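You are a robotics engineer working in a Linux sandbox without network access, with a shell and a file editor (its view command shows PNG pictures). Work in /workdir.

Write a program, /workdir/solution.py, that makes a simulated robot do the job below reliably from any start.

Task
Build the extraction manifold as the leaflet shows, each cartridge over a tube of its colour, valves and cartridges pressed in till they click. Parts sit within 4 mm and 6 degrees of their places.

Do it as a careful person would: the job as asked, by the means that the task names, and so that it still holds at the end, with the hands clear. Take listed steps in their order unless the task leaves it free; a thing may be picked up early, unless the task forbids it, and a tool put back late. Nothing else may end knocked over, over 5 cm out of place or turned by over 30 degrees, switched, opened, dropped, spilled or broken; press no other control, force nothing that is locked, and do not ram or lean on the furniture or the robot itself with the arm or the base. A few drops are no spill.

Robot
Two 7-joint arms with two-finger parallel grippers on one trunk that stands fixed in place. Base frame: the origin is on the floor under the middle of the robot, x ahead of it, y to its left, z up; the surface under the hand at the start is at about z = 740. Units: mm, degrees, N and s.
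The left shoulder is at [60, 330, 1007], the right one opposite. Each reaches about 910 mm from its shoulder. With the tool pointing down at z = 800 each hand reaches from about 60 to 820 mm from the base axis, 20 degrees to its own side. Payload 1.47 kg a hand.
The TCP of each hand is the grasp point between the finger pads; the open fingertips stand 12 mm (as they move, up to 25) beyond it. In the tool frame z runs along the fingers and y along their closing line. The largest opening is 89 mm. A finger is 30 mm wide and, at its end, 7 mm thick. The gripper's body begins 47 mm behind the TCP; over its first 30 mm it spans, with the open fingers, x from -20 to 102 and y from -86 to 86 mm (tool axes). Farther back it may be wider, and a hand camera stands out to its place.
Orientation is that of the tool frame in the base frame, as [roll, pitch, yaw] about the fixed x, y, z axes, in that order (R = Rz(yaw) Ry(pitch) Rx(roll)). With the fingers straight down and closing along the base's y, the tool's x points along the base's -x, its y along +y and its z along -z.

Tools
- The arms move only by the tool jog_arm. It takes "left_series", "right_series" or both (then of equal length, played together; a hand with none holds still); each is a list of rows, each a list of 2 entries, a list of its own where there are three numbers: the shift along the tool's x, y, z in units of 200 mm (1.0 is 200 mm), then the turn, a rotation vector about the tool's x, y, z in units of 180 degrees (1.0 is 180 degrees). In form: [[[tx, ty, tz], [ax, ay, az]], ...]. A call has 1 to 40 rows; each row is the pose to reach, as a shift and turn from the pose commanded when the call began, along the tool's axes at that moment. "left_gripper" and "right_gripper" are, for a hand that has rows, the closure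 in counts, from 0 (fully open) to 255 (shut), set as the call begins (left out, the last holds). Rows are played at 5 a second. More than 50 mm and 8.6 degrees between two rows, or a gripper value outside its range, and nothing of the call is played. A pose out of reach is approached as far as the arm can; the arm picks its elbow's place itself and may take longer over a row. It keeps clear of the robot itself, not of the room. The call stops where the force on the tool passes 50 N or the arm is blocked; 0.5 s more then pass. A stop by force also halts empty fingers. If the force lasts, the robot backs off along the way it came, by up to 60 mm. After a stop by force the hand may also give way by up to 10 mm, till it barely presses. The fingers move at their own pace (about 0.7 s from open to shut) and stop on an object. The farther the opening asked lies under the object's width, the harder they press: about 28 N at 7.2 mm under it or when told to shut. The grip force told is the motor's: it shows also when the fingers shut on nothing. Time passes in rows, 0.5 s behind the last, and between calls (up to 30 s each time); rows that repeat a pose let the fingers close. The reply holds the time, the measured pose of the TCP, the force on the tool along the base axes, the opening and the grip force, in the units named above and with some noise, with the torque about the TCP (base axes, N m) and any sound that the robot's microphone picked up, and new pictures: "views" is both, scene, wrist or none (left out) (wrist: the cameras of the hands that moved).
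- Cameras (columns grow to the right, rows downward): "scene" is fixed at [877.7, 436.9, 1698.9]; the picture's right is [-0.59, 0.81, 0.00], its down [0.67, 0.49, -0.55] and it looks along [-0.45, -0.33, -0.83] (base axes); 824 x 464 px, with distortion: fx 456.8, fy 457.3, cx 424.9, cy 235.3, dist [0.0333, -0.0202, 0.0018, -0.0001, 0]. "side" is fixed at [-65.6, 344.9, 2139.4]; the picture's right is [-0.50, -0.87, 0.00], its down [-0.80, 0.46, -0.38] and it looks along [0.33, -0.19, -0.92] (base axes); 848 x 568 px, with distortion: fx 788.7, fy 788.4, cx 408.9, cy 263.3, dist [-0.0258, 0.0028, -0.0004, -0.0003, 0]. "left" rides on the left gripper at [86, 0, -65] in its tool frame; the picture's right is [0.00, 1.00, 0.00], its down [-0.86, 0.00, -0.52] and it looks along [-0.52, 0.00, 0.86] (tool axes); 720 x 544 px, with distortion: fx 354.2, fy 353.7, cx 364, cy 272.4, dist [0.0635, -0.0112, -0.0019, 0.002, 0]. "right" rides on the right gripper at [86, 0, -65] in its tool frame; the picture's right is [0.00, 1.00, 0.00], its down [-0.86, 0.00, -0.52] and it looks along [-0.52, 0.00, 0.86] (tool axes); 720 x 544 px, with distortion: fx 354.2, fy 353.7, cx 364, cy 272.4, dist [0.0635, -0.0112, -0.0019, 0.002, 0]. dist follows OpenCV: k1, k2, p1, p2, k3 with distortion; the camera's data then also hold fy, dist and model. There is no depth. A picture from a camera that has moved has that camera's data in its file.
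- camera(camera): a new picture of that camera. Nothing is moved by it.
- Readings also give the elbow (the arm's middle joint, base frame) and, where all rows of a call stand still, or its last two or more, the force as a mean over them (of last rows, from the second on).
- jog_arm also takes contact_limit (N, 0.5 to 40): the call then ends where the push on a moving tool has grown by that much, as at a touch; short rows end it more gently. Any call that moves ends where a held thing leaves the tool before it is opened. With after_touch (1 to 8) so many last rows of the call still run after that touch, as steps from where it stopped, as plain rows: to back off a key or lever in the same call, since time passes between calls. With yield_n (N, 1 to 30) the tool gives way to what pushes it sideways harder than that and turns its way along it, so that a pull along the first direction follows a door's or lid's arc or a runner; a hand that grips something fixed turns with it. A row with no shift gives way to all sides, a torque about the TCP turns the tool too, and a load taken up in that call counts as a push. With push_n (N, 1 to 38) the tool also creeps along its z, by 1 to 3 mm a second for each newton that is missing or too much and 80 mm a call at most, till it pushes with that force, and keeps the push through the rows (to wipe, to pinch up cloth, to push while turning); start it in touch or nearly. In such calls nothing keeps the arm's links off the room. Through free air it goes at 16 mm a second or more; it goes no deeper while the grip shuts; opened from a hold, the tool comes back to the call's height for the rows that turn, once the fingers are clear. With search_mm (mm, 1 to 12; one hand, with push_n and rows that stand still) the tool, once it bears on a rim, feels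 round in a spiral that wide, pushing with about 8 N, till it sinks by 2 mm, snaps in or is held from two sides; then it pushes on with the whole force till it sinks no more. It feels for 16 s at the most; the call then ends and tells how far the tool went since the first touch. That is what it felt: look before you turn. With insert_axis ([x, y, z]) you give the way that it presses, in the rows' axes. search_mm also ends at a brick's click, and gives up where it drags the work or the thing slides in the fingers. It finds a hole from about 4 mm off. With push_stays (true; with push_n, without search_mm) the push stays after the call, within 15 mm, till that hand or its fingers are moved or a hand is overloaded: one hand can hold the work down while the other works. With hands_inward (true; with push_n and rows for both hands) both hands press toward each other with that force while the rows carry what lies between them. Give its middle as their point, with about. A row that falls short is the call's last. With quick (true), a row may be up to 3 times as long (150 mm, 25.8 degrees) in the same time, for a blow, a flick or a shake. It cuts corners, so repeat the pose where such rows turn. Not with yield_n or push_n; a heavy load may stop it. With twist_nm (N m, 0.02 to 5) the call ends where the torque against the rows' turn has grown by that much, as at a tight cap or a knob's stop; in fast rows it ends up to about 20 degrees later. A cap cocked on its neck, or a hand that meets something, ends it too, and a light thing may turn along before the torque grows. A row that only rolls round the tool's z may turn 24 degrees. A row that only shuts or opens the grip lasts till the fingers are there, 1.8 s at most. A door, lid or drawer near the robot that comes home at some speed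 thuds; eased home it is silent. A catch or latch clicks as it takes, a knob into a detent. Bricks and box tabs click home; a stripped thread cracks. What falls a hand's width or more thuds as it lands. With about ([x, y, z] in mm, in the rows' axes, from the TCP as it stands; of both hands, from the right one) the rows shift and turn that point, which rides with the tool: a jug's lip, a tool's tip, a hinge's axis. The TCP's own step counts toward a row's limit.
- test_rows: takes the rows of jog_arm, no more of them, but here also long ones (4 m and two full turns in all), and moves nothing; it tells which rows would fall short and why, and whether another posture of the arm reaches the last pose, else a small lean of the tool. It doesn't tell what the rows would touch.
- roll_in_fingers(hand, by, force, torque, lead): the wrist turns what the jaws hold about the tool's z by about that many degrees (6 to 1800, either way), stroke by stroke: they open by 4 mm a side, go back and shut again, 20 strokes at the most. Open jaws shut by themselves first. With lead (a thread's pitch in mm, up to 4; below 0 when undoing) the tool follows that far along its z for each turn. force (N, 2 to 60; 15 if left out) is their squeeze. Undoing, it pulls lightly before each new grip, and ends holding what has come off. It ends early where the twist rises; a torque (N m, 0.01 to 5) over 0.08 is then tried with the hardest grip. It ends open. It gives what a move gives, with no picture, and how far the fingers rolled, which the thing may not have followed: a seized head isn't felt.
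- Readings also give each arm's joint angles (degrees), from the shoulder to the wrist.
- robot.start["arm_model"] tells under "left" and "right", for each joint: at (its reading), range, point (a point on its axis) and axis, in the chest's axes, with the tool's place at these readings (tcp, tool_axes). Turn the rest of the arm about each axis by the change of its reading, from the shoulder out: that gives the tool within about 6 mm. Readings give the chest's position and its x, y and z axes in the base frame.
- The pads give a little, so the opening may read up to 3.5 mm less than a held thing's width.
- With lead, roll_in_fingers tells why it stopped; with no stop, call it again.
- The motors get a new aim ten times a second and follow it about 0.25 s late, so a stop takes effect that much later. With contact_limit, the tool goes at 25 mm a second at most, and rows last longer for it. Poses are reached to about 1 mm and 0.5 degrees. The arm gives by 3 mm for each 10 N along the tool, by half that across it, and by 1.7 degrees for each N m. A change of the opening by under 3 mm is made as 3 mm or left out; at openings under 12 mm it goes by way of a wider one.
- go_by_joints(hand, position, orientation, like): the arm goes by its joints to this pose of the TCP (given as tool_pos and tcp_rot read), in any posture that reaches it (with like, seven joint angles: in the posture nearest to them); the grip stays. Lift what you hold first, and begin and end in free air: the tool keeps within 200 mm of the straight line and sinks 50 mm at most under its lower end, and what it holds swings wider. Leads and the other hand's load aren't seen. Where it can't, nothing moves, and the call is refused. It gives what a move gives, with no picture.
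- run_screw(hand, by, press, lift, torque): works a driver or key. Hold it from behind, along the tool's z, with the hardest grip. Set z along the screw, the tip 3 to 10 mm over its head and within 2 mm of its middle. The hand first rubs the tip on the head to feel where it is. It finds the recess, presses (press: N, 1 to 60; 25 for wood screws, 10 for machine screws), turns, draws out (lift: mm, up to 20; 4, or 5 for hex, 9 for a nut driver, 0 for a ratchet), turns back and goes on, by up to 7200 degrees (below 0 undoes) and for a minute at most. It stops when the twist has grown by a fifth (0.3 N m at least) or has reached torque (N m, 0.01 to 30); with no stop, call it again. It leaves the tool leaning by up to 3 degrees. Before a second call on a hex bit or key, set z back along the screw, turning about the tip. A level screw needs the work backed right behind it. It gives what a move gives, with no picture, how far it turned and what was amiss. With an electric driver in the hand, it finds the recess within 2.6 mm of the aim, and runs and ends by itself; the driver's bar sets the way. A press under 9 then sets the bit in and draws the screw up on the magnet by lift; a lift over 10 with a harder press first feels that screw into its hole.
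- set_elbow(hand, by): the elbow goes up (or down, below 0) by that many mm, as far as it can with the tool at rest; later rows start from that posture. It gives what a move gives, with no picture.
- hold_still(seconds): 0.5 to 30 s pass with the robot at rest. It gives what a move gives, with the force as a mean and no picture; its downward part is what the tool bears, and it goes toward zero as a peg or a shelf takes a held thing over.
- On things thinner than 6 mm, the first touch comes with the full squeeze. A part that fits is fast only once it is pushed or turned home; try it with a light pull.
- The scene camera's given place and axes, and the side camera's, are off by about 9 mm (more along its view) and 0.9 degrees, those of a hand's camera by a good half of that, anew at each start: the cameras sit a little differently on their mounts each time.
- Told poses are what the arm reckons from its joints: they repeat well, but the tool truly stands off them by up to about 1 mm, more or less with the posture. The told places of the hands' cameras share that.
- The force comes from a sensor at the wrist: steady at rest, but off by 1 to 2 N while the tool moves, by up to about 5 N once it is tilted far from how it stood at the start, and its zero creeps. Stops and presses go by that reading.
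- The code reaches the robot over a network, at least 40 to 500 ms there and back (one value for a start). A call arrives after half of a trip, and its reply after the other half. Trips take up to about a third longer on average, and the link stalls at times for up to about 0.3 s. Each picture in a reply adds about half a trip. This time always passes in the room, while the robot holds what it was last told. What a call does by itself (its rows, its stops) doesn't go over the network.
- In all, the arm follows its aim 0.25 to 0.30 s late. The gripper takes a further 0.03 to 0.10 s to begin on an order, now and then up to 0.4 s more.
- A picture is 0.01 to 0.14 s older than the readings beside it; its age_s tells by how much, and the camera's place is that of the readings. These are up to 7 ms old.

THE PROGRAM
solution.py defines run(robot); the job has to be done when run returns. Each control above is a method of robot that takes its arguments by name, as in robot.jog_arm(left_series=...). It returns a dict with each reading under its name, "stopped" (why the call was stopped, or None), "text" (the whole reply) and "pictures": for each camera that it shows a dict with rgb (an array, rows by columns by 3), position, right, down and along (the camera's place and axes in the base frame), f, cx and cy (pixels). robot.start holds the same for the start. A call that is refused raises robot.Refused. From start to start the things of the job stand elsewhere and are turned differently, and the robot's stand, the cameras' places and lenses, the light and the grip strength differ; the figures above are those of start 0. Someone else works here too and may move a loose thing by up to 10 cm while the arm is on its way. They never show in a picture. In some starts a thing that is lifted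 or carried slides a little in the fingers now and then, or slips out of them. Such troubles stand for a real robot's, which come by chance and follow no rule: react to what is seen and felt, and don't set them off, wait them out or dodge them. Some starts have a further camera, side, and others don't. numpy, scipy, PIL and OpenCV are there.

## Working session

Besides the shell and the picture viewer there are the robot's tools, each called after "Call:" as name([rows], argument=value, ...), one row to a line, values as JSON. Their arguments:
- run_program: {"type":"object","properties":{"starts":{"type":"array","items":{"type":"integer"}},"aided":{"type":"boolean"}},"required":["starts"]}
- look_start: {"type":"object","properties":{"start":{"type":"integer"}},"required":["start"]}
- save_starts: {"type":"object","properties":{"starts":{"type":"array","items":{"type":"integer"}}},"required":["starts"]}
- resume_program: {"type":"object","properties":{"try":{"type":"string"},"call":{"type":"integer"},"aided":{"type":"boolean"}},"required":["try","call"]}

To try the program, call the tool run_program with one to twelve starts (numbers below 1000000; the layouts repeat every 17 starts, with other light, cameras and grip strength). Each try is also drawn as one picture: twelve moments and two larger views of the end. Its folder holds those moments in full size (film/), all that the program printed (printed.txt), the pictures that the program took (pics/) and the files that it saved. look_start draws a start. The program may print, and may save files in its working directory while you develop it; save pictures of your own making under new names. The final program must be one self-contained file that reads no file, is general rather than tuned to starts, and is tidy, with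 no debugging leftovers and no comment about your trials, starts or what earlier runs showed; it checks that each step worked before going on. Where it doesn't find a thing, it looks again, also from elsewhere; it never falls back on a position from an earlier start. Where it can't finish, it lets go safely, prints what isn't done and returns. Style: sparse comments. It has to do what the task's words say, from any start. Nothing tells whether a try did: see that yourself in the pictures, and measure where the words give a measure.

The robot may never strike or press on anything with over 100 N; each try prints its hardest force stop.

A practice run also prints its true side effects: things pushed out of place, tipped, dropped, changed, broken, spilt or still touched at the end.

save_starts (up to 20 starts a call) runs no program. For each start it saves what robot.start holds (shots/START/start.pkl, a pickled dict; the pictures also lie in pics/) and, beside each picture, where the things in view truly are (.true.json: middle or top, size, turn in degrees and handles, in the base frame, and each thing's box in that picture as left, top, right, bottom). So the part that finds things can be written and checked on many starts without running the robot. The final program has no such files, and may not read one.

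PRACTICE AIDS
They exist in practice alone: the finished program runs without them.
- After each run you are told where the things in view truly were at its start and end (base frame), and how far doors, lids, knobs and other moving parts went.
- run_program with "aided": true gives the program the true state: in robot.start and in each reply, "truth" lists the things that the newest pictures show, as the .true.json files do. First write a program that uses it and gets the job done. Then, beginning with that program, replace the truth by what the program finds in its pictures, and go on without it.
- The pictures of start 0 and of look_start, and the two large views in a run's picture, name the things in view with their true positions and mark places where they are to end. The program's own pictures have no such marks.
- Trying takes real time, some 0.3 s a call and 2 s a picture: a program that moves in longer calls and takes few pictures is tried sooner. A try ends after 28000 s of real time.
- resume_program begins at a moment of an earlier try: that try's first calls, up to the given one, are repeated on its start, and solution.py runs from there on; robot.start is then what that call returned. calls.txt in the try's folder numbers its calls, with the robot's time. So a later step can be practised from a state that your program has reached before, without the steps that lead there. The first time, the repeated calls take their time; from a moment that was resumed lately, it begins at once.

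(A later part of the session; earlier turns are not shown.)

```bash
cd /workdir && cat src/a_geometry.py src/b_shapes.py
```

```text
"""Builds the extraction manifold: rack, tubes, lid, valves, cartridges.

The left hand assembles. The right hand picks lying parts up and hands them over.
Units are mm, degrees and N.
"""
import collections
import contextlib
import copy
import functools
import itertools

import cv2
import numpy as np
from scipy import ndimage
from scipy.optimize import least_squares
from scipy.spatial.transform import Rotation

TABLE = 740.0
X, Y, Z = np.eye(3)


# ---------------------------------------------------------------- geometry

def length(v):
    return np.linalg.norm(v, axis=-1)


def unit(v):
    v = np.asarray(v, float)
    return v / (length(v)[..., None] + 1e-12)


def dot(a, b):
    return (a * b).sum(-1)


def cross(a, b):
    return a[..., [1, 2, 0]] * b[..., [2, 0, 1]] - a[..., [2, 0, 1]] * b[..., [1, 2, 0]]


def turn(axis, degrees=1.0):
    return cv2.Rodrigues(np.asarray(axis, float) * np.radians(degrees))[0]


def rotvec(R):
    return Rotation.from_matrix(R).as_rotvec(degrees=True)


def wrap(degrees):
    return (degrees + 180.0) % 360.0 - 180.0


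def heading(v):
    return np.degrees(np.arctan2(v[1], v[0]))


def frame(z, x):
    """Axes with the given z, and with x as near to the given one as can be."""
    z = unit(z)
    x = unit(x - z * (z @ x))
    return np.c_[x, cross(z, x), z]


def downward(yaw, lean=0.0):
    """Tool axes with the fingers down; the camera looks toward `yaw`, and so does the lean."""
    return turn(Z, yaw) @ turn(Y, -lean) @ np.diag([-1.0, 1.0, -1.0])


class Pose:
    def __init__(self, p=(0, 0, 0), R=np.eye(3)):
        self.p, self.R = np.array(p, float), R

    def __matmul__(self, other):
        return Pose(self(other.p), self.R @ other.R)

    def __add__(self, shift):
        return Pose(self.p + shift, self.R)

    def __sub__(self, shift):
        return Pose(self.p - shift, self.R)

    def __call__(self, points):
        return self.p + np.asarray(points) @ self.R.T

    def local(self, points):
        return (points - self.p) @ self.R

    def inverse(self):
        return Pose(-self.p @ self.R, self.R.T)

    @property
    def yaw(self):
        return heading(self.R[:, 0])


def alike(a, b, distance):
    return length(a.p - b.p) < distance and np.trace(a.R.T @ b.R) > 2.95


def turned(pose, R, pivot):
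    return Pose(pivot, R) @ (pose - pivot)


def standing(x, y, yaw, z=TABLE):
    return Pose((x, y, z), turn(Z, yaw))


class Box:
    def __init__(self, pose, half):
        self.pose, self.half = pose, half

    def moved(self, pose):
        return Box(pose @ self.pose, self.half)

    def distance(self, points):
        d = np.abs(self.pose.local(points)) - self.half
        return length(np.maximum(d, 0)) + np.minimum(d.max(-1), 0)

    def hides(self, eye, points):
        start = self.pose.local(eye)
        way = self.pose.local(points) - start + 1e-9
        a, b = (-self.half - start) / way, (self.half - start) / way
        near, far = np.minimum(a, b).max(-1), np.maximum(a, b).min(-1)
        return (near < far) & (far > 0) & ((1 - near) * length(way) > 1.0)

    def skin(self, spacing):
        ticks = [np.linspace(-h, h, int(np.ceil(2 * h / spacing)) + 1) for h in self.half]
        points = np.stack(np.meshgrid(*ticks), -1).reshape(-1, 3)
        return self.pose(points[(np.abs(points) > self.half - 1e-6).any(1)])


def span(x, y, z, R=np.eye(3)):
    """A box from its range along each axis; a single number is a half width."""
    ranges = np.array([(-r, r) if np.isscalar(r) else sorted(r) for r in (x, y, z)], float)
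    return Box(Pose(R @ ranges.mean(1), R), (ranges[:, 1] - ranges[:, 0]) / 2)


def clearance(points, boxes, most=200.0):
    """Each point's distance from the nearest box."""
    flat = points.reshape(-1, 3)
    middle = (flat.min(0) + flat.max(0)) / 2
    reach = length(flat.max(0) - middle) + most
    least = np.full(points.shape[:-1], most)
    for box in boxes:
        if box.distance(middle) < reach:
            least = np.minimum(least, box.distance(points))
    return least
# ---------------------------------------------------------------- shapes

GREY, RED, YELLOW, BLUE, GREEN, OWN = range(6)
COLOURS = {RED: "red", YELLOW: "yellow", BLUE: "blue"}
COLUMNS = {RED: -46.0, YELLOW: 0.0, BLUE: 46.0}
GRID = [(x, y) for y in (24.0, -24.0) for x in COLUMNS.values()]
ROW = [(x, 0.0) for x in np.arange(-100.0, 101.0, 40.0)]
LENS = Pose((86.4, 0, -65.8), np.array([[0, -0.8555, -0.5179], [1, 0, 0], [0, -0.5179, 0.8555]]))
LENS_TILT = 31.2


def edge(points, tangent, outward, channel, face, other=0 * Z):
    """Samples of an edge whose inside is high in `channel`.

    With two faces it shows as an outline; with one it is a mark on that face.
    """
    columns = points, tangent, outward, face, other
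    return np.c_[np.hstack(np.broadcast_arrays(*map(np.atleast_2d, columns))),
                 np.full(len(points), channel)]


def line(a, b, spacing):
    count = max(1, round(length(b - a) / spacing))
    return a + (np.arange(count)[:, None] + 0.5) / count * (b - a)


def spokes(count, offset=0.0):
    angles = 2 * np.pi * (np.arange(count) + offset) / count
    return np.c_[np.cos(angles), np.sin(angles), np.zeros(count)]


def box_edges(box, channel, spacing, trim=0.5, axes=(0, 1, 2)):
    rows = []
    for i, s, t in itertools.product(axes, (-1, 1), (-1, 1)):
        j, k = (i + 1) % 3, (i + 2) % 3
        along, a, b = box.pose.R[:, i], s * box.pose.R[:, j], t * box.pose.R[:, k]
        middle = box.pose.p + a * box.half[j] + b * box.half[k]
        end = along * (box.half[i] - trim)
        rows.append(edge(line(middle - end, middle + end, spacing), along, a + b, channel, a, b))
    return rows


def rectangle(middle, u, v, channel, face, spacing, sign=1):
    return [edge(line(middle + s * a - 0.85 * b, middle + s * a + 0.85 * b, spacing), unit(b),
                 sign * s * unit(a), channel, face)
            for a, b in ((u, v), (v, u)) for s in (-1, 1)]


def holes(places, z, radius, face=Z):
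    out = spokes(12)
    return [edge(radius * out + (x, y, z), cross(Z, out), -out, GREY, face) for x, y in places]


class Shape:
    """A thing that stands on the bench; its origin is under its middle.

    `opaque` boxes hide other things, and `shades` hide its own edges.
    """

    def __init__(self, name, top, half, boxes, edges, places=(), opaque=None, shades=()):
        self.name, self.top, self.half, self.places = name, top, half, places
        self.boxes, self.opaque, self.shades = boxes, opaque or boxes, shades
        self.edges = np.vstack(edges)
        self.points = np.vstack([box.skin(15) for box in boxes])

    def hides(self, eye, points):
        return np.any([np.zeros(len(points)), *(box.hides(eye, points) for box in self.shades)], 0)


def outline(half, heights, spacing):
    return box_edges(span(*half, heights), GREY, spacing, trim=8, axes=(0, 1))


def stand(name, top, radius):
    half = (125, 32)
    return Shape(name, top, half, [span(*half, (0, top))], outline(half, (top - 8, top), 9) + holes(ROW, top, radius), ROW)


def rack():
    half = (73.5, 48.5)
    edges = outline(half, (0, 4), 5) + outline(half, (52, 58), 5) + holes(GRID, 56, 8.5)
    opaque = [span(*half, (52, 55)), span(66, 38, (4, 52))]
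    boxes = [span(*half, (0, 58)), span(7, 7, (58, 96))]
    return Shape("rack", 58, half, boxes, edges, GRID, opaque, [*opaque, span(9, 9, (59, 98))])


def lid():
    half = (83, 58)
    edges = outline(half, (25, 38), 5) + holes(GRID, 38, 5.25)
    boxes = [span(*half, (0, 38)), span(7, 7, (38, 59))]
    return Shape("lid", 38, half, boxes, edges, GRID, [span(*half, (25, 38))], [span(9, 9, (39, 61))])


def tank(empty):
    walls = [span((s * 75, s * 83), 58, (0, 113)) for s in (-1, 1)]
    walls += [span(83, (s * 50, s * 58), (0, 113)) for s in (-1, 1)]
    fittings = span(66, (-88, -58), (0, 70))
    edges = rectangle(113 * Z, 83 * X, 58 * Y, GREY, Z, 6) + rectangle(113 * Z, 75 * X, 50 * Y, GREY, Z, 6, -1) * empty
    for (colour, x), face in itertools.product(COLUMNS.items(), (-Y, Y)):
        edges += rectangle(np.array([x, -58, 99]), 12 * X, 8 * Z, colour, face, 5)
    return Shape("tank", 113, (83, 58), walls + [fittings, span(83, 58, (0, 11))], edges)


def leaflet():
    slope = turn(X, 57.5)
    board = span(210, (0, 297), (-3, 4), slope).moved(Pose((0, -20, 0)))
    edges = [edge(line(np.array([-205, -20, 3]), np.array([205, -20, 3]), 12), X, -Y, GREY, Z)]
    for s in (-1, 1):
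        corner = np.array([s * 210, -20, 5])
        edges.append(edge(line(corner, corner + 200 * slope[:, 1], 12), slope[:, 1], s * X, GREY, slope[:, 2]))
    return Shape("leaflet", 3, (210, 20), [board, span(210, (-20, 172), (0, 6)), span(210, (135, 172), (0, 250))], edges)


class Rod:
    """A round part. Its origin is the middle of its top; z runs to its tip and x to its tap.

    `rest` is the height of its top and its slope when it lies. It is picked up `across` so far
    from its top, and held from above with the fingertips at `depth`.
    """

    def __init__(self, name, sections, rest, across, depth, tap=None, bore=None):
        self.name, self.sections, self.tap = name, sections, tap
        self.rest, self.across, self.depth = rest, across, depth
        self.length = sections[-1][1]
        self.radius = self.radius_at(self.length / 2)
        mark = tap or next(span(r, r, (a, b)) for a, b, r, channel in sections if channel == OWN)
        self.mark, self.mark_half = mark.pose.p, mark.half
        self.boxes = [span(r, r, (a, b)) for a, b, r, _ in sections] + ([tap] if tap else [])
        self.opaque = self.boxes
        self.roll = 15 if tap else 0.01
        self.core = np.outer(np.linspace(3, self.length - 12, 8), Z)
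        self.points = np.vstack([r * spokes(8) + s * Z for a, b, r, _ in sections
                                 for s in np.linspace(a, b, 2 + int((b - a) / 12))]
                                + ([tap.skin(14)] if tap else []))
        edges = box_edges(tap, GREEN, 1.5) if tap else []
        edges += holes([(0, 0)], bore[1], bore[0], -Z) if bore else []
        out, before, after = spokes(32), spokes(32, -0.5), spokes(32, 0.5)
        for a, b, r, channel in sections:
            if channel is None:
                continue
            edges += [edge(r * out + s, Z, out, channel, before, after) for s in line(a * Z, b * Z, 2.5)]
            for s, end in ((a, -Z), (b, Z)):
                rim = r * out + s * Z
                if channel == OWN:
                    edges.append(edge(rim, cross(Z, out), end, OWN, out))
                elif self.radius_at(s + end[2] * 0.1) < r - 0.5:
                    edges.append(edge(rim, cross(Z, out), out + end, channel, out, end))
        self.edges = np.vstack(edges)

    def radius_at(self, s):
        return sum(r * ((s >= a) & (s < b)) for a, b, r, _ in self.sections)

    def hides_mark(self, eyes):
        return (eyes[:, 0] < -0.8 * length(eyes[:, :2])) & bool(self.tap)

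    def hides(self, eye, points):
        way = points + np.array([1.5, 3, 5, 8, 12, 17, 23, 30])[:, None, None] * unit(eye - points)
        hidden = (length(way[..., :2]) < self.radius_at(way[..., 2]) - 0.4).any(0)
        hidden &= length(points[:, :2]) > self.radius_at(points[:, 2]) - 3
        return hidden | Box(self.tap.pose, self.tap.half - 0.3).hides(eye, points) if self.tap else hidden


TANK, FILLED_TANK = TANKS = tank(empty=True), tank(empty=False)
RACK, LID = PLATES = rack(), lid()
LEAFLET = leaflet()
LOW_STAND, HIGH_STAND = stand("valve stand", 20, 2.6), stand("stand", 48, 9)
VALVE = Rod("valve", [(0, 27.3, 6.1, GREY), (27.3, 35, 1.8, GREY)], (6, 0), 30, 10,
            tap=span((9.3, 12.7), 1.45, (11.4, 25.2)), bore=(2.15, 1.3))
CARTRIDGE = Rod("cartridge", [(0, 2.5, 9.9, GREY), (2.5, 6.5, 7.9, GREY), (6.5, 30.4, 8.15, OWN),
                              (30.4, 66.3, 7.9, GREY), (66.3, 74.1, 2, GREY)], (9.8, 1.7), 48, 14)
TUBE = Rod("tube", [(0, 2, 8, None), (2, 20, 8.3, OWN), (20, 85, 8, None)], (8, 0), 50, 22)


class Thing:
    def __init__(self, shape, pose, colour=GREY, floor=TABLE):
        self.shape, self.pose, self.colour, self.floor = shape, pose, colour, floor
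        self.support = self.seen = 0.0

    def __str__(self):
        return f"{COLOURS.get(self.colour, '')} {self.shape.name}".strip()

    @property
    def upright(self):
        return self.pose.R[2, 2] < -0.9

    @property
    def tip(self):
        return self.pose(self.shape.length * Z)

    @property
    def middle(self):
        return self.pose(self.shape.length / 2 * Z)

    @property
    def mark(self):
        return self.pose(self.shape.mark)

    def at(self, pose):
        return Thing(self.shape, pose, self.colour)

    def boxes(self):
        return [box.moved(self.pose) for box in self.shape.boxes]

    def points(self):
        return self.pose(self.shape.points)

    def places(self):
        return self.pose([(x, y, self.shape.top) for x, y in self.shape.places])


def solids(things):
    return [box for thing in things for box in thing.boxes()]


def screens(things):
    return [box.moved(thing.pose) for thing in things for box in thing.shape.opaque]


def fingertip(width):
    """How far the fingers stand beyond the TCP; they swing on 56 mm links."""
    return np.sqrt(56 ** 2 - (width / 2 - 8.5) ** 2) - 30.6


def gripper(width):
    """Boxes in the tool frame: eight for the fingers and their links, then the body and the camera."""
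    tip, w = fingertip(width), width / 2
    boxes = []
    for s in (-1, 1):
        boxes += [span(15, (s * w, s * (w + 7)), (tip - 42, tip)),
                  span(8, (s * w, s * (w + 13)), (tip - 42, tip - 14)),
                  span(13, (s * (w + 1), s * (w + 20)), (tip - 58, tip - 38)),
                  span(15, (s * 8, s * max(56, w + 32)), (-55, tip - 56))]
    return boxes + [span(7, 50 + 0.83 * w, (-88, -50)), span((-24, 31), 51, (-80, -47)),
                    span((-34, 36), 51, (-150, -80)), span(40, 54, (-195, -150)), span(65, 65, (-260, -195)),
                    span((-56, -30), 18, (-118, -81)), span((36, 72), 6, (-128, -95)), span((70, 109), 15, (-100, -64))]
```

```bash
cd /workdir && cat src/c_vision.py
```

```text
# ---------------------------------------------------------------- vision

def channels(rgb):
    r, g, b = np.moveaxis(rgb.astype(np.float32), -1, 0)
    return np.stack([(r + g + b) / 3, r - np.maximum(g, b), np.minimum(r, g) - b,
                     b - np.maximum(r, g), g - np.maximum(r, b)])


def vividness(rgb):
    return channels(rgb) / (rgb.max(-1) + 25.0)


def mounted(told, mount):
    return told @ Pose(mount[:3], turn(mount[3:]))


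class View:
    """An undistorted hand-camera picture; `mount` is that camera's correction, shared by its views."""

    def __init__(self, picture, mount, fingers):
        self.K = np.array([[picture["f"], 0, picture["cx"]], [0, picture["fy"], picture["cy"]], [0, 0, 1]])
        size = picture["rgb"].shape[1::-1]
        maps = cv2.initUndistortRectifyMap(self.K, np.array(picture["dist"]), None, self.K, size, cv2.CV_32FC1)
        self.rgb = cv2.remap(picture["rgb"], *maps, cv2.INTER_CUBIC, borderMode=cv2.BORDER_REPLICATE)
        self.margin = np.array([26, 14])
        axes = np.c_[picture["right"], picture["down"], picture["along"]]
        self.told = Pose(picture["position"], Rotation.from_matrix(axes).as_matrix())
        self.mount, self.fingers = mount, fingers

    @property
    def pose(self):
        return mounted(self.told, self.mount)

    def without(self, boxes):
        view = copy.copy(self)
        view.fingers = self.fingers + boxes
        return view

    def project(self, points, pose=None):
        q = (pose or self.pose).local(points) @ self.K.T
        return q[..., :2] / np.maximum(q[..., 2:], 1.0)

    def ray(self, pixel):
        return unit(self.pose.R @ np.linalg.solve(self.K, np.r_[pixel, 1]))

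    def shows(self, points, boxes=()):
        uv, eye = self.project(points), self.pose.p
        shown = ((uv > self.margin) & (uv < self.rgb.shape[1::-1] - self.margin)).all(-1)
        for box in (*self.fingers, *boxes):
            if shown.any():
                shown[shown] = ~box.hides(eye, points[shown])
        return shown

    def sample(self, uv):
        return cv2.remap(self.rgb, uv.astype(np.float32), None, cv2.INTER_LINEAR,
                         borderMode=cv2.BORDER_REPLICATE)


def plan(middle, half, step, z):
    x, y = np.meshgrid(*(m + np.arange(-h, h + step / 2, step) for m, h in zip(middle, half)))
    return np.stack([x, y, np.full_like(x, z)], -1)


def outline_field(views, grid):
    """Low inside bright outlines that lie in the grid's plane, high just outside them."""
    total, count = np.zeros((2, *grid.shape[:2]), np.float32), 0.5
    for view in views:
        shown = ndimage.binary_erosion(view.shows(grid), iterations=3, border_value=1)
        grey = np.log(view.sample(view.project(grid)).mean(-1, dtype=np.float32) + 30)
        slope = np.array(np.gradient(cv2.GaussianBlur(grey, None, 0.8)))
        total += shown * slope / (np.hypot(*slope) + 0.06)
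        count = count + shown
    total /= count
    return cv2.GaussianBlur(np.gradient(total[0], axis=0) + np.gradient(total[1], axis=1), None, 0.7)


def locate(shape, views, middle, half, yaws, count=1, floor=TABLE, step=2.0):
    """The likeliest places of a shape's outline around `middle`."""
    radius = int(np.hypot(*shape.half) / step) + 2
    grid = plan(middle, np.add(half, radius * step), step, floor + shape.top)
    field = outline_field(views, grid).astype(np.float32)
    around = plan((0, 0), (radius * step,) * 2, step, 0)
    scores = []
    for yaw in yaws:
        inside = (shape.half - np.abs(around @ turn(Z, yaw))[..., :2]).min(-1)
        template = np.clip(inside / step + 0.5, 0, 1)
        if shape in TANKS:
            template -= np.clip((inside - 8) / step + 0.5, 0, 1)
        scores.append(-cv2.matchTemplate(field, template.astype(np.float32), cv2.TM_CCORR))
    best, which = np.max(scores, 0), np.argmax(scores, 0)
    places = grid[radius:-radius, radius:-radius]
    found = []
    for _ in range(count):
        peak = np.unravel_index(best.argmax(), best.shape)
        found.append(Thing(shape, standing(*places[peak][:2], yaws[which[peak]], floor)))
        best[length(places - places[peak]) < 25] = -np.inf
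    return found


def match_edges(view, thing, pose, reach, boxes):
    """For each visible edge sample: its place, image normal, the pixel found and how clearly."""
    rows = thing.shape.edges
    eye = pose.local(view.pose.p)
    sight = unit(eye - rows[:, :3])
    first, second = dot(sight, rows[:, 9:12]), dot(sight, rows[:, 12:15])
    rows = rows[np.where(rows[:, 12:15].any(1), first * second < 0, first > 0.3)]
    rows = rows[~thing.shape.hides(eye, rows[:, :3]) & view.shows(pose(rows[:, :3]), boxes)]
    if not len(rows):
        return None
    uv = view.project(pose(rows[:, :3]))
    along = unit(view.project(pose(rows[:, :3] + 0.1 * rows[:, 3:6])) - uv)
    normal = along[:, ::-1] * (1, -1)
    normal *= np.sign(dot(normal, view.project(pose(rows[:, :3] + 0.1 * rows[:, 6:9])) - uv))[:, None]
    pixels = max(1.5, reach * view.K[0, 0] / np.median(length(eye - rows[:, :3])))
    offsets = np.arange(-np.ceil(pixels) - 2, np.ceil(pixels) + 2.1, 0.5)
    across = uv[:, None] + offsets[:, None] * normal[:, None]
    rgb = np.mean([view.sample(across + s * along[:, None]) for s in (-0.8, 0, 0.8)], 0)
    channel = np.where(rows[:, 15] == OWN, thing.colour, rows[:, 15]).astype(int)
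    index = np.arange(len(rows))
    fall = -2 * ndimage.gaussian_filter1d(channels(rgb)[channel, index], 1.4, order=1, mode="nearest")
    peaks = fall * (fall >= np.roll(fall, 1, 1)) * (fall >= np.roll(fall, -1, 1)) * (np.abs(offsets) <= pixels)
    best = (np.sqrt(np.maximum(peaks, 0)) * np.exp(-(offsets / pixels) ** 2)).argmax(1).clip(1, len(offsets) - 2)
    a, b, c = (fall[index, best + k] for k in (-1, 0, 1))
    offset = offsets[best] + 0.25 * np.clip((a - c) / np.minimum(a - 2 * b + c, -1e-6), -1, 1)
    clarity = np.clip(peaks[index, best] / (2.5 + 0.035 * rgb.mean(-1)[index, best]) - 0.5, 0, 1)
    return rows[:, :3], normal, uv + offset[:, None] * normal, clarity, pixels


def fit(thing, views, spread, boxes=(), axes=np.eye(3), pivot=None, reaches=(6, 4, 2.5, 1.5, 1)):
    """The thing moved onto its edges in the views.

    `spread` is how far it may shift along, and turn about, `axes`. The result's `support` is the
    share of its visible edges that were found, and `seen` is their number.
    """
    pivot = thing.pose.p if pivot is None else pivot
    # Each view gets a small image shift and a glare width of its own.
    stiffness = 1 / np.r_[spread, [0.5, 0.5, 0.5] * len(views)] ** 2
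    x = np.zeros(len(stiffness))

    def posed():
        R = turn(axes @ x[3:6])
        return Pose(pivot + axes @ x[:3] + R @ (thing.pose.p - pivot), R @ thing.pose.R)

    for reach in reaches:
        matches = [match_edges(view, thing, posed(), reach, boxes) for view in views]
        for _ in range(3):
            H, g, pose = np.diag(stiffness), stiffness * x, posed()
            found = seen = 0
            for k, (view, match) in enumerate(zip(views, matches)):
                if match is None:
                    continue
                local, normal, target, clarity, pixels = match
                points, own = pose(local), slice(6 + 3 * k, 9 + 3 * k)
                uv = view.project(points)
                slope = np.stack([dot(normal, view.project(points + 0.01 * e) - uv) for e in np.eye(3)], 1) / 0.01
                J = np.zeros((len(points), len(x)))
                J[:, :3] = slope @ axes
                J[:, 3:6] = np.radians(cross(points - pivot - axes @ x[:3], slope) @ axes)
                J[:, own] = np.c_[normal, np.ones(len(points))]
                error = dot(normal, uv - target) + J[:, own] @ x[own]
                weight = clarity / (1 + (error / (0.4 * pixels)) ** 2) ** 2
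                H += J.T @ (weight[:, None] * J)
                g += J.T @ (weight * error)
                found += clarity[np.abs(error) < 0.6 * pixels].sum()
                seen += len(points)
            x -= np.linalg.solve(H, g)
    result = thing.at(posed())
    result.support, result.seen = found / max(seen, 1), seen
    return result


def fit_standing(thing, views, boxes=(), give=1.0, **options):
    return fit(thing, views, (8, 8, 3 if thing.shape is HIGH_STAND else give, 0.1, 0.1, 4), boxes, **options)


def find_dots(view, thing):
    """Pairs of a place on the thing and the pixel of the dark dot that is seen there."""
    pairs = []
    for local, place in zip(thing.shape.places, thing.places()):
        grid = plan(place[:2], (11, 11), 0.5, place[2])
        if not view.shows(grid[::11, ::11]).all():
            continue
        grey = view.sample(view.project(grid)).mean(-1)
        dark = np.clip(1 - grey / np.percentile(grey, 70), 0.12, 1) - 0.12
        if dark.max() < 0.2:
            continue
        middle = (grid * dark[..., None]).sum((0, 1)) / dark.sum()
        if dark[length(grid - middle) > 8].sum() < 0.03 * dark.sum():
            pairs.append(((*local, thing.shape.top), view.project(middle)))
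    return pairs


def calibrate(views, thing, floor):
    """Corrects the mount of the views' camera from the dots on a thing, if enough of them agree."""
    sightings = []
    for view in views:
        if view.shows(thing.places()).sum() >= 3:
            here, = locate(thing.shape, [view], thing.pose.p[:2], (26, 26), thing.pose.yaw + np.arange(-4, 5, 2), floor=floor)
            pairs = find_dots(view, fit_standing(here, [view], give=3))
            if len(pairs) >= 3:
                sightings.append((view, *map(np.array, zip(*pairs))))
    if len(sightings) < 3:
        return False

    def errors(x):
        pose = standing(*x[6:], floor)
        misses = [view.project(pose(local), mounted(view.told, x[:6])) - uv for view, local, uv in sightings]
        return np.r_[np.vstack(misses).ravel(), 0.1 * x[:3], x[3:6]]

    x = least_squares(errors, np.r_[views[0].mount, thing.pose.p[:2], thing.pose.yaw], loss="soft_l1", f_scale=0.7).x
    agreed = (length(errors(x)[:-6].reshape(-1, 2)) < 2).sum() >= 18
    if agreed:
        views[0].mount[:] = x[:6]
    return agreed
```

```bash
cd /workdir && cat src/d_search.py
```

```text
# ---------------------------------------------------------------- search

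def surest(things):
    """The best supported of the things that were well seen, or None."""
    return max((thing for thing in things if thing.seen > 90 and thing.support > 0.45), key=lambda thing: thing.support, default=None)


def find_standing(shape, views, others, middle=(520, 110), half=(320, 540), floor=TABLE):
    """A thing of that shape that stands clear of the others, or None."""
    yaws = np.arange(51.0, 130.0, 3.0) if shape is LEAFLET else np.arange(0.0, 180.0, 3.0)
    flips = {"tank": (0, 180), "leaflet": (180,)}.get(shape.name, (0,))
    return surest(fit_standing(guess.at(guess.pose @ Pose(R=turn(Z, flip))), views, screens(others))
                  for guess in locate(shape, views, middle, half, yaws, 4, floor) for flip in flips
                  if clearance(np.array([(*guess.pose.p[:2], TABLE)]), solids(others))[0] > 30)


def find_fallen(shape, views, others):
    """A plate that lies askew or on top of other things, or None."""
    return surest(fit(guess, views, (8, 8, 20, 10, 10, 4), screens(others), reaches=(16, 12, 9, 6, 4, 2.5, 1.5, 1))
                  for height in (10, 30, 55, 100)
                  for guess in locate(shape, views, (520, 110), (320, 540), np.arange(0.0, 180.0, 4.0), 4, TABLE + height))


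def find_again(thing, views, others):
    """A standing thing at or near its last place, turned as little as its symmetry allows."""
    here = fit_standing(thing, views, screens(others))
    there = find_standing(thing.shape, views, others, thing.pose.p[:2], (120, 120), thing.pose.p[2])
    if here.seen > 20 and here.support > max(0.45, there.support - 0.1 if there else 0):
        return here
    if there and thing.shape not in TANKS and abs(wrap(there.pose.yaw - thing.pose.yaw)) > 90:
        there.pose = there.pose @ Pose(R=turn(Z, 180))
    return there


def find_by_dots(shape, views):
    """A thing with dots, found in single views of a camera whose mount is not yet known."""
    sightings = [(len(find_dots(view, thing)) + thing.support, thing) for view in views
                 for guess in locate(shape, [view], (450, -50), (230, 300), np.arange(50, 131, 4), 4)
                 for thing in [fit_standing(guess, [view], give=3)]]
    score, thing = max(sightings, key=lambda sighting: sighting[0])
    return thing if score > 4 else None


def spots(view):
    """Coloured patches in a view: colour, ray and area on a unit sphere."""
    vivid = vividness(cv2.GaussianBlur(view.rgb, None, 0.8))
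    for colour in (RED, YELLOW, BLUE, GREEN):
        _, _, stats, middles = cv2.connectedComponentsWithStats((vivid[colour] > 0.2).astype(np.uint8))
        for area, middle in zip(stats[1:, cv2.CC_STAT_AREA], middles[1:]):
            ray = view.ray(middle)
            if area >= 6:
                yield colour, ray, area * (ray @ view.pose.R[:, 2]) ** 3 / view.K[0, 0] ** 2


def lying(shape, yaw, roll=0.0):
    """Axes of a rod at rest with its tip toward `yaw` and its tap rolled away from straight up."""
    return turn(Z, yaw) @ turn(Y, shape.rest[1]) @ frame(X, Z) @ turn(Z, roll)


def likeness(shape, colour, poses, views, boxes):
    """How much the views look like the rod, for each of the poses."""
    places, axes = np.array([pose.p for pose in poses])[:, None], np.array([pose.R for pose in poses])
    axis = axes[:, None, :, 2]
    s, r, channel = np.array([(s, r, channel) for a, b, r, channel in shape.sections if b - a > 5 and channel is not None
                              for s in np.linspace(a + 2.5, b - 2.5, 1 + int((b - a) / 8))]).T
    core, r, n = places + s[:, None] * axis, r[:, None], 2 * len(s)
    half = shape.mark_half[2]
    mark = places + (shape.mark + np.outer((2 - half, 0, half - 2, -half - 2.5, half + 2.5), Z)) @ axes.transpose(0, 2, 1)
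    ends = places + np.array([[-5], [shape.length + 5]]) * axis
    total, count = 0.0, 3.0
    for view in views:
        side = unit(cross(axis, mark[:, 1:2] - view.pose.p))
        front = cross(axis, side)
        points = np.concatenate([core + r * (0.9 * front + k * side) for k in (-0.45, 0.45)]
                                + [core + k * (r + 3.5) * side for k in (-1, 1)]
                                + [ends, mark + shape.mark_half[1] * front], 1)
        shown, rgb = view.shows(points, boxes), view.sample(view.project(points))
        shown[:, -5:] &= ~shape.hides_mark(((view.pose.p - places) @ axes)[:, 0])[:, None]
        vivid = np.clip(vividness(rgb)[colour] / 0.12 - 1, -1, 1)
        grey = np.log(rgb.min(-1) + 20.0)
        lighter = np.clip((grey[:, :n] - grey[:, n:2 * n]) / 0.25 - 1, -1, 1)
        if shape.tap:
            lighter = np.maximum(lighter, np.minimum(vivid[:, :n], 0.5))
        sides = np.where(np.tile(channel, 2) == OWN, np.minimum(vivid[:, :n], -vivid[:, n:2 * n]), lighter)
        beyond = np.clip((grey[:, :n].max(1)[:, None] - grey[:, -7:-5]) / 0.3 - 1, -1, 1)
        band = np.c_[vivid[:, -5:-2], np.minimum(-vivid[:, -2:], vivid[:, -5:-2].max(1)[:, None])]
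        weight = np.c_[shown[:, :n] & shown[:, n:2 * n], shown[:, -7:-5] * (shape is not TUBE), 1.5 * shown[:, -5:]]
        total = total + (weight * np.c_[sides, beyond, band]).sum(1)
        count = count + weight.sum(1)
    return total / count


def search(rod, views, boxes, axes, shifts, turns=((0,), (0,), (0,)), pivot=None):
    """The rod at the likeliest of its poses when shifted along, and turned about, `axes`."""
    pivot = rod.pose.p if pivot is None else pivot
    leans = [turned(rod.pose, turn(axes @ angles), pivot) for angles in itertools.product(*turns)]
    poses = [pose + axes @ shift for pose in leans for shift in itertools.product(*shifts)]
    scores = likeness(rod.shape, rod.colour, poses, views, boxes)
    best = poses[scores.argmax()]
    good = [pose for pose, score in zip(poses, scores) if score > scores.max() - 0.03 and np.trace(pose.R.T @ best.R) > 2.7]
    return rod.at(Pose(np.mean([pose.p for pose in good], 0),
                       Rotation.from_matrix([pose.R for pose in good]).mean().as_matrix()))


def settle(rod, views, boxes):
    """Fits a rod that lies, or stands in a hole; the support also tells how like the rod it looks."""
    roll, reaches, middle = rod.shape.roll, (4, 2.5, 1.5, 1), rod.middle
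    if rod.upright:
        rod = fit(rod, views, (1.5, 1.5, 3, 1.5, 1.5, roll), boxes, pivot=middle, reaches=reaches)
    else:
        axes = frame(rod.pose.R[:, 2], Z)
        rod = search(rod, views, boxes, axes, ((0,), (-3, 0, 3), range(-10, 11, 2)), ((-7, 0, 7), (0,), (0,)), middle)
        rod = fit(rod, views, (1, 6, 6, 10, 2, roll), boxes, axes, middle, reaches)
    score = likeness(rod.shape, rod.colour, [rod.pose], views, boxes)[0]
    rod.support = (rod.support + score) / 2 - 0.2 * (rod.shape is TUBE and not rod.upright)
    if rod.upright:
        rod.pose = turned(rod.pose, frame(-Z, rod.pose.R[:, 0]) @ rod.pose.R.T, rod.middle)
    return rod


def lowest_top(shape, hole):
    """Where the top of a rod is when it stands as deep as can be in a stand's hole."""
    return hole + 27 * Z if shape is VALVE else np.r_[hole[:2], TABLE + 5 + shape.length]


def rod_guesses(shape, eye, ray, scene):
    """Poses of a rod whose coloured mark lies on the ray."""
    guesses = []
    for yaw, roll in itertools.product(range(0, 360, 6), (-110, -45, 0, 45, 110) if shape.tap else (0,)):
        R = lying(shape, yaw, roll)
        mark = R @ shape.mark
        guesses.append(Pose(eye + ray * (TABLE + shape.rest[0] + mark[2] - eye[2]) / ray[2] - mark, R))
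    room = clearance(np.array([guess(shape.core) for guess in guesses]), screens(scene), 10).min(1)
    guesses = [guess for guess, free in zip(guesses, room > 1) if free]
    for stand in scene:
        if stand.shape is (LOW_STAND if shape is VALVE else HIGH_STAND):
            variants = [(yaw, 0) for yaw in range(0, 360, 20)] if shape.tap else [(0, lift) for lift in (0, 5, 10)]
            for hole, (yaw, lift) in itertools.product(stand.places(), variants):
                pose = Pose(lowest_top(shape, hole) + lift * Z, downward(yaw))
                if length(cross(pose(shape.mark) - eye, ray)) < 12:
                    guesses.append(pose)
    return guesses


def shortlist(guesses, scores):
    """The likeliest of the guesses, the likeliest that points another way, and the likeliest upright one."""
    axes = np.array([guess.R[:, 2] for guess in guesses])
    scores = scores + 0.3 * (axes[:, 2] < -0.9)
    others = axes @ axes[scores.argmax()] < 0.5
    picks = {scores.argmax(), (scores + 9 * others).argmax(), (scores + 9 * (axes[:, 2] < -0.9)).argmax()}
    return [guesses[k] for k in picks if scores[k] > max(0.1, scores.max() - 0.3)]


def overlap(rod, other):
    room = min(clearance(a.pose(a.shape.core), b.boxes()).min() for a, b in ((rod, other), (other, rod)))
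    return room < 1 or length(rod.mark - other.mark) < 5


def find_rods(shapes, views, scene, near=None, radius=np.inf):
    """Rods of these shapes that the views show, the surest first."""
    boxes = screens(scene)
    patches = []
    for view in views:
        eye = view.pose.p
        for colour, ray, area in spots(view):
            low, high = (eye + ray * (TABLE + h - eye[2]) / min(ray[2], -0.1) for h in (10, 85))
            area *= length(low - eye) ** 2
            on_bench = ray[2] < -0.45 and 170 < low[0] < 930 and -720 < high[1] < 920
            close = near is None or length(cross(near - eye, ray)) < radius
            sized = 8 < area < 300 if colour == GREEN else 60 < area < 1100
            if on_bench and close and sized and view.shows(high[None], boxes)[0]:
                patches.append((area * ray[2] ** 4, view, colour, ray, low, high))
    found = []
    for _, view, colour, ray, low, high in sorted(patches, key=lambda patch: -patch[0]):
        eye = view.pose.p
        if any(rod.colour == colour and rod.support > 0.55 and length(cross(rod.mark - eye, ray)) < 12 for rod in found):
            continue
        witnesses = [other for other in views if other.shows(np.array([low, high]), boxes).any()]
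        witnesses = sorted(witnesses, key=lambda other: (other is not view, length(other.pose.p - low)))[:4]
        rods = []
        for shape in shapes:
            guesses = rod_guesses(shape, eye, ray, scene) if (shape is VALVE) == (colour == GREEN) else []
            guesses = [guess for guess in guesses if view.shows(guess(shape.mark[None]), boxes)[0]]
            if guesses:
                rods += [settle(Thing(shape, guess, colour), witnesses, boxes)
                         for guess in shortlist(guesses, likeness(shape, colour, guesses, witnesses, boxes))]
        for rod in sorted(rods, key=lambda rod: rod.support)[-1:]:
            rivals = [other for other in found if overlap(rod, other)]
            if rod.support > max([0.4] + [other.support for other in rivals]):
                found = [other for other in found if other not in rivals] + [rod]
    return sorted(found, key=lambda rod: -rod.support)


def find_strays(shape, colour, views, known, middle, half):
    """Rough poses of rods that are not among the known things, the largest patch first.

    On the bench any pale or coloured patch counts; on top of other things only a coloured one.
    """
    boxes, found = [Box(box.pose, box.half + 5) for box in solids(known)], []
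    grids = [plan(middle, half, 2, TABLE + 6)] + [thing.pose(plan((0, 0), thing.shape.half, 2, thing.shape.top + 6))
                                                  for thing in known if thing.shape in (LOW_STAND, HIGH_STAND, LID)]
    for grid in grids:
        shown = np.array([view.shows(grid, boxes) for view in views])
        rgb = np.array([view.sample(view.project(grid)) for view in views])
        grey = rgb.mean(-1)
        pale = (grey > 1.8 * ndimage.grey_opening(grey, (1, 21, 21)) + 25) & (grid is grids[0])
        patches = shown & (pale | (vividness(rgb)[colour] > 0.2))
        votes = ndimage.maximum_filter(patches, (1, 5, 5)).sum(0)
        labels, count = ndimage.label(votes >= np.maximum(2, 0.5 * shown.sum(0)))
        for label in range(1, count + 1):
            clouds = [grid[patch] for patch in patches & (labels == label) if patch.sum() > 3]
            if len(clouds) > 1 and max(map(len, clouds)) < 500:
                axis = np.linalg.eigh(sum(np.cov(cloud.T) for cloud in clouds))[1][:, -1]
                place, R = np.vstack(clouds).mean(0), lying(shape, heading(axis))
                stray = Thing(shape, Pose(place - shape.length / 2 * R[:, 2], R), colour, place[2] - 6)
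                stray.seen = np.mean([len(cloud) for cloud in clouds])
                found.append(stray)
    return sorted(found, key=lambda stray: -stray.seen)


def turn_to_tap(rod, views, boxes):
    """The rod turned about its axis to where the views show its tap."""
    if not rod.shape.tap:
        return rod
    poses, scores = [rod.pose @ Pose(R=turn(Z, roll)) for roll in range(0, 360, 5)], 0.0
    points = np.array([pose(rod.shape.tap.skin(2)) for pose in poses])
    for view in views:
        eyes = np.array([pose.local(view.pose.p) for pose in poses])
        shown = view.shows(points, boxes) & ~rod.shape.hides_mark(eyes)[:, None]
        green = np.clip(vividness(view.sample(view.project(points)))[GREEN], 0, 0.25)
        scores = scores + (shown * (green - 0.05)).sum(1)
    return rod.at(poses[scores.argmax()])


def best_fit(rod, guesses, views, spread, boxes, axes):
    """The best supported of the fits that begin at the guesses, which are pairs of a cost and a pose."""
    def fitted(pose):
        return fit(rod.at(pose), views, (*spread, rod.shape.roll), boxes, axes, pose(rod.shape.length * Z), (3, 2, 1.5, 1, 0.7))

    best = max(((cost, fitted(pose)) for cost, pose in guesses), key=lambda pair: pair[1].support - pair[0])[1]
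    return fitted(turn_to_tap(best, views, boxes).pose) if rod.shape.tap else best


def slides(rod, axes, grip, tilts, shifts):
    """Ways in which a rod may have turned about the closing line and shifted between the pads."""
    for tilt, shift in itertools.product(tilts, itertools.product(*shifts)):
        yield 0.005 * (abs(tilt) + length(shift)), turned(rod.pose, turn(axes[:, 1], tilt), grip) + axes @ shift


def measure_offered(rod, views, boxes, axes):
    """A rod in the other hand; `axes` are toward that hand, along its closing line and along the rod."""
    steps, near = np.arange(-10, 11, 2), (0, -2.5, 2.5)
    rod = search(turn_to_tap(rod, views, boxes), views, boxes, axes, (steps, (-3, 0, 3), steps))
    guesses = slides(rod, axes, rod.pose(rod.shape.across * Z), (0, -8, 8), (near, (0,), near))
    return best_fit(rod, guesses, views, (3, 2, 3, 1, 1.5), boxes, axes)


def measure_held(rod, view, axes):
    """A rod that hangs in the camera's own hand, with the height of its tip known."""
    rod = turn_to_tap(rod, [view], ())
    guesses = slides(rod, axes, rod.pose.p, range(-16, 17, 4), ((0, -2.5, 2.5, -5, 5), (0,), (0,)))
    guesses = [(cost, pose + (rod.tip[2] - rod.at(pose).tip[2]) * Z) for cost, pose in guesses]
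    return best_fit(rod, guesses, [view], (3, 1, 0.2, 1.5, 3), (), axes)


def measure_slide(rod, view, axes):
    """How far the coloured mark of a rod in the camera's own hand has slid between the pads."""
    mark = copy.copy(rod.shape)
    mark.edges = mark.edges[mark.edges[:, 15] != GREY]
    found = fit(Thing(mark, rod.pose, rod.colour), [view], (2, 0.1, 2, 0.1, 1, mark.roll), (), axes, reaches=(5, 3, 2, 1))
    return length(view.project(found.mark) - view.project(rod.mark)) * length(rod.mark - view.pose.p) / view.K[0, 0]


def measure_plate(plate, view, axes):
    """The rack or the lid in the camera's own hand."""
    return fit(plate, [view], (1, 0.5, 3, 0.3, 3, 2), axes=axes, pivot=plate.boxes()[-1].pose.p)


def measure_seated(rod, views, boxes):
    return fit(rod, views, (0.3, 0.3, 3, 4, 4, rod.shape.roll), boxes, pivot=rod.tip)
```

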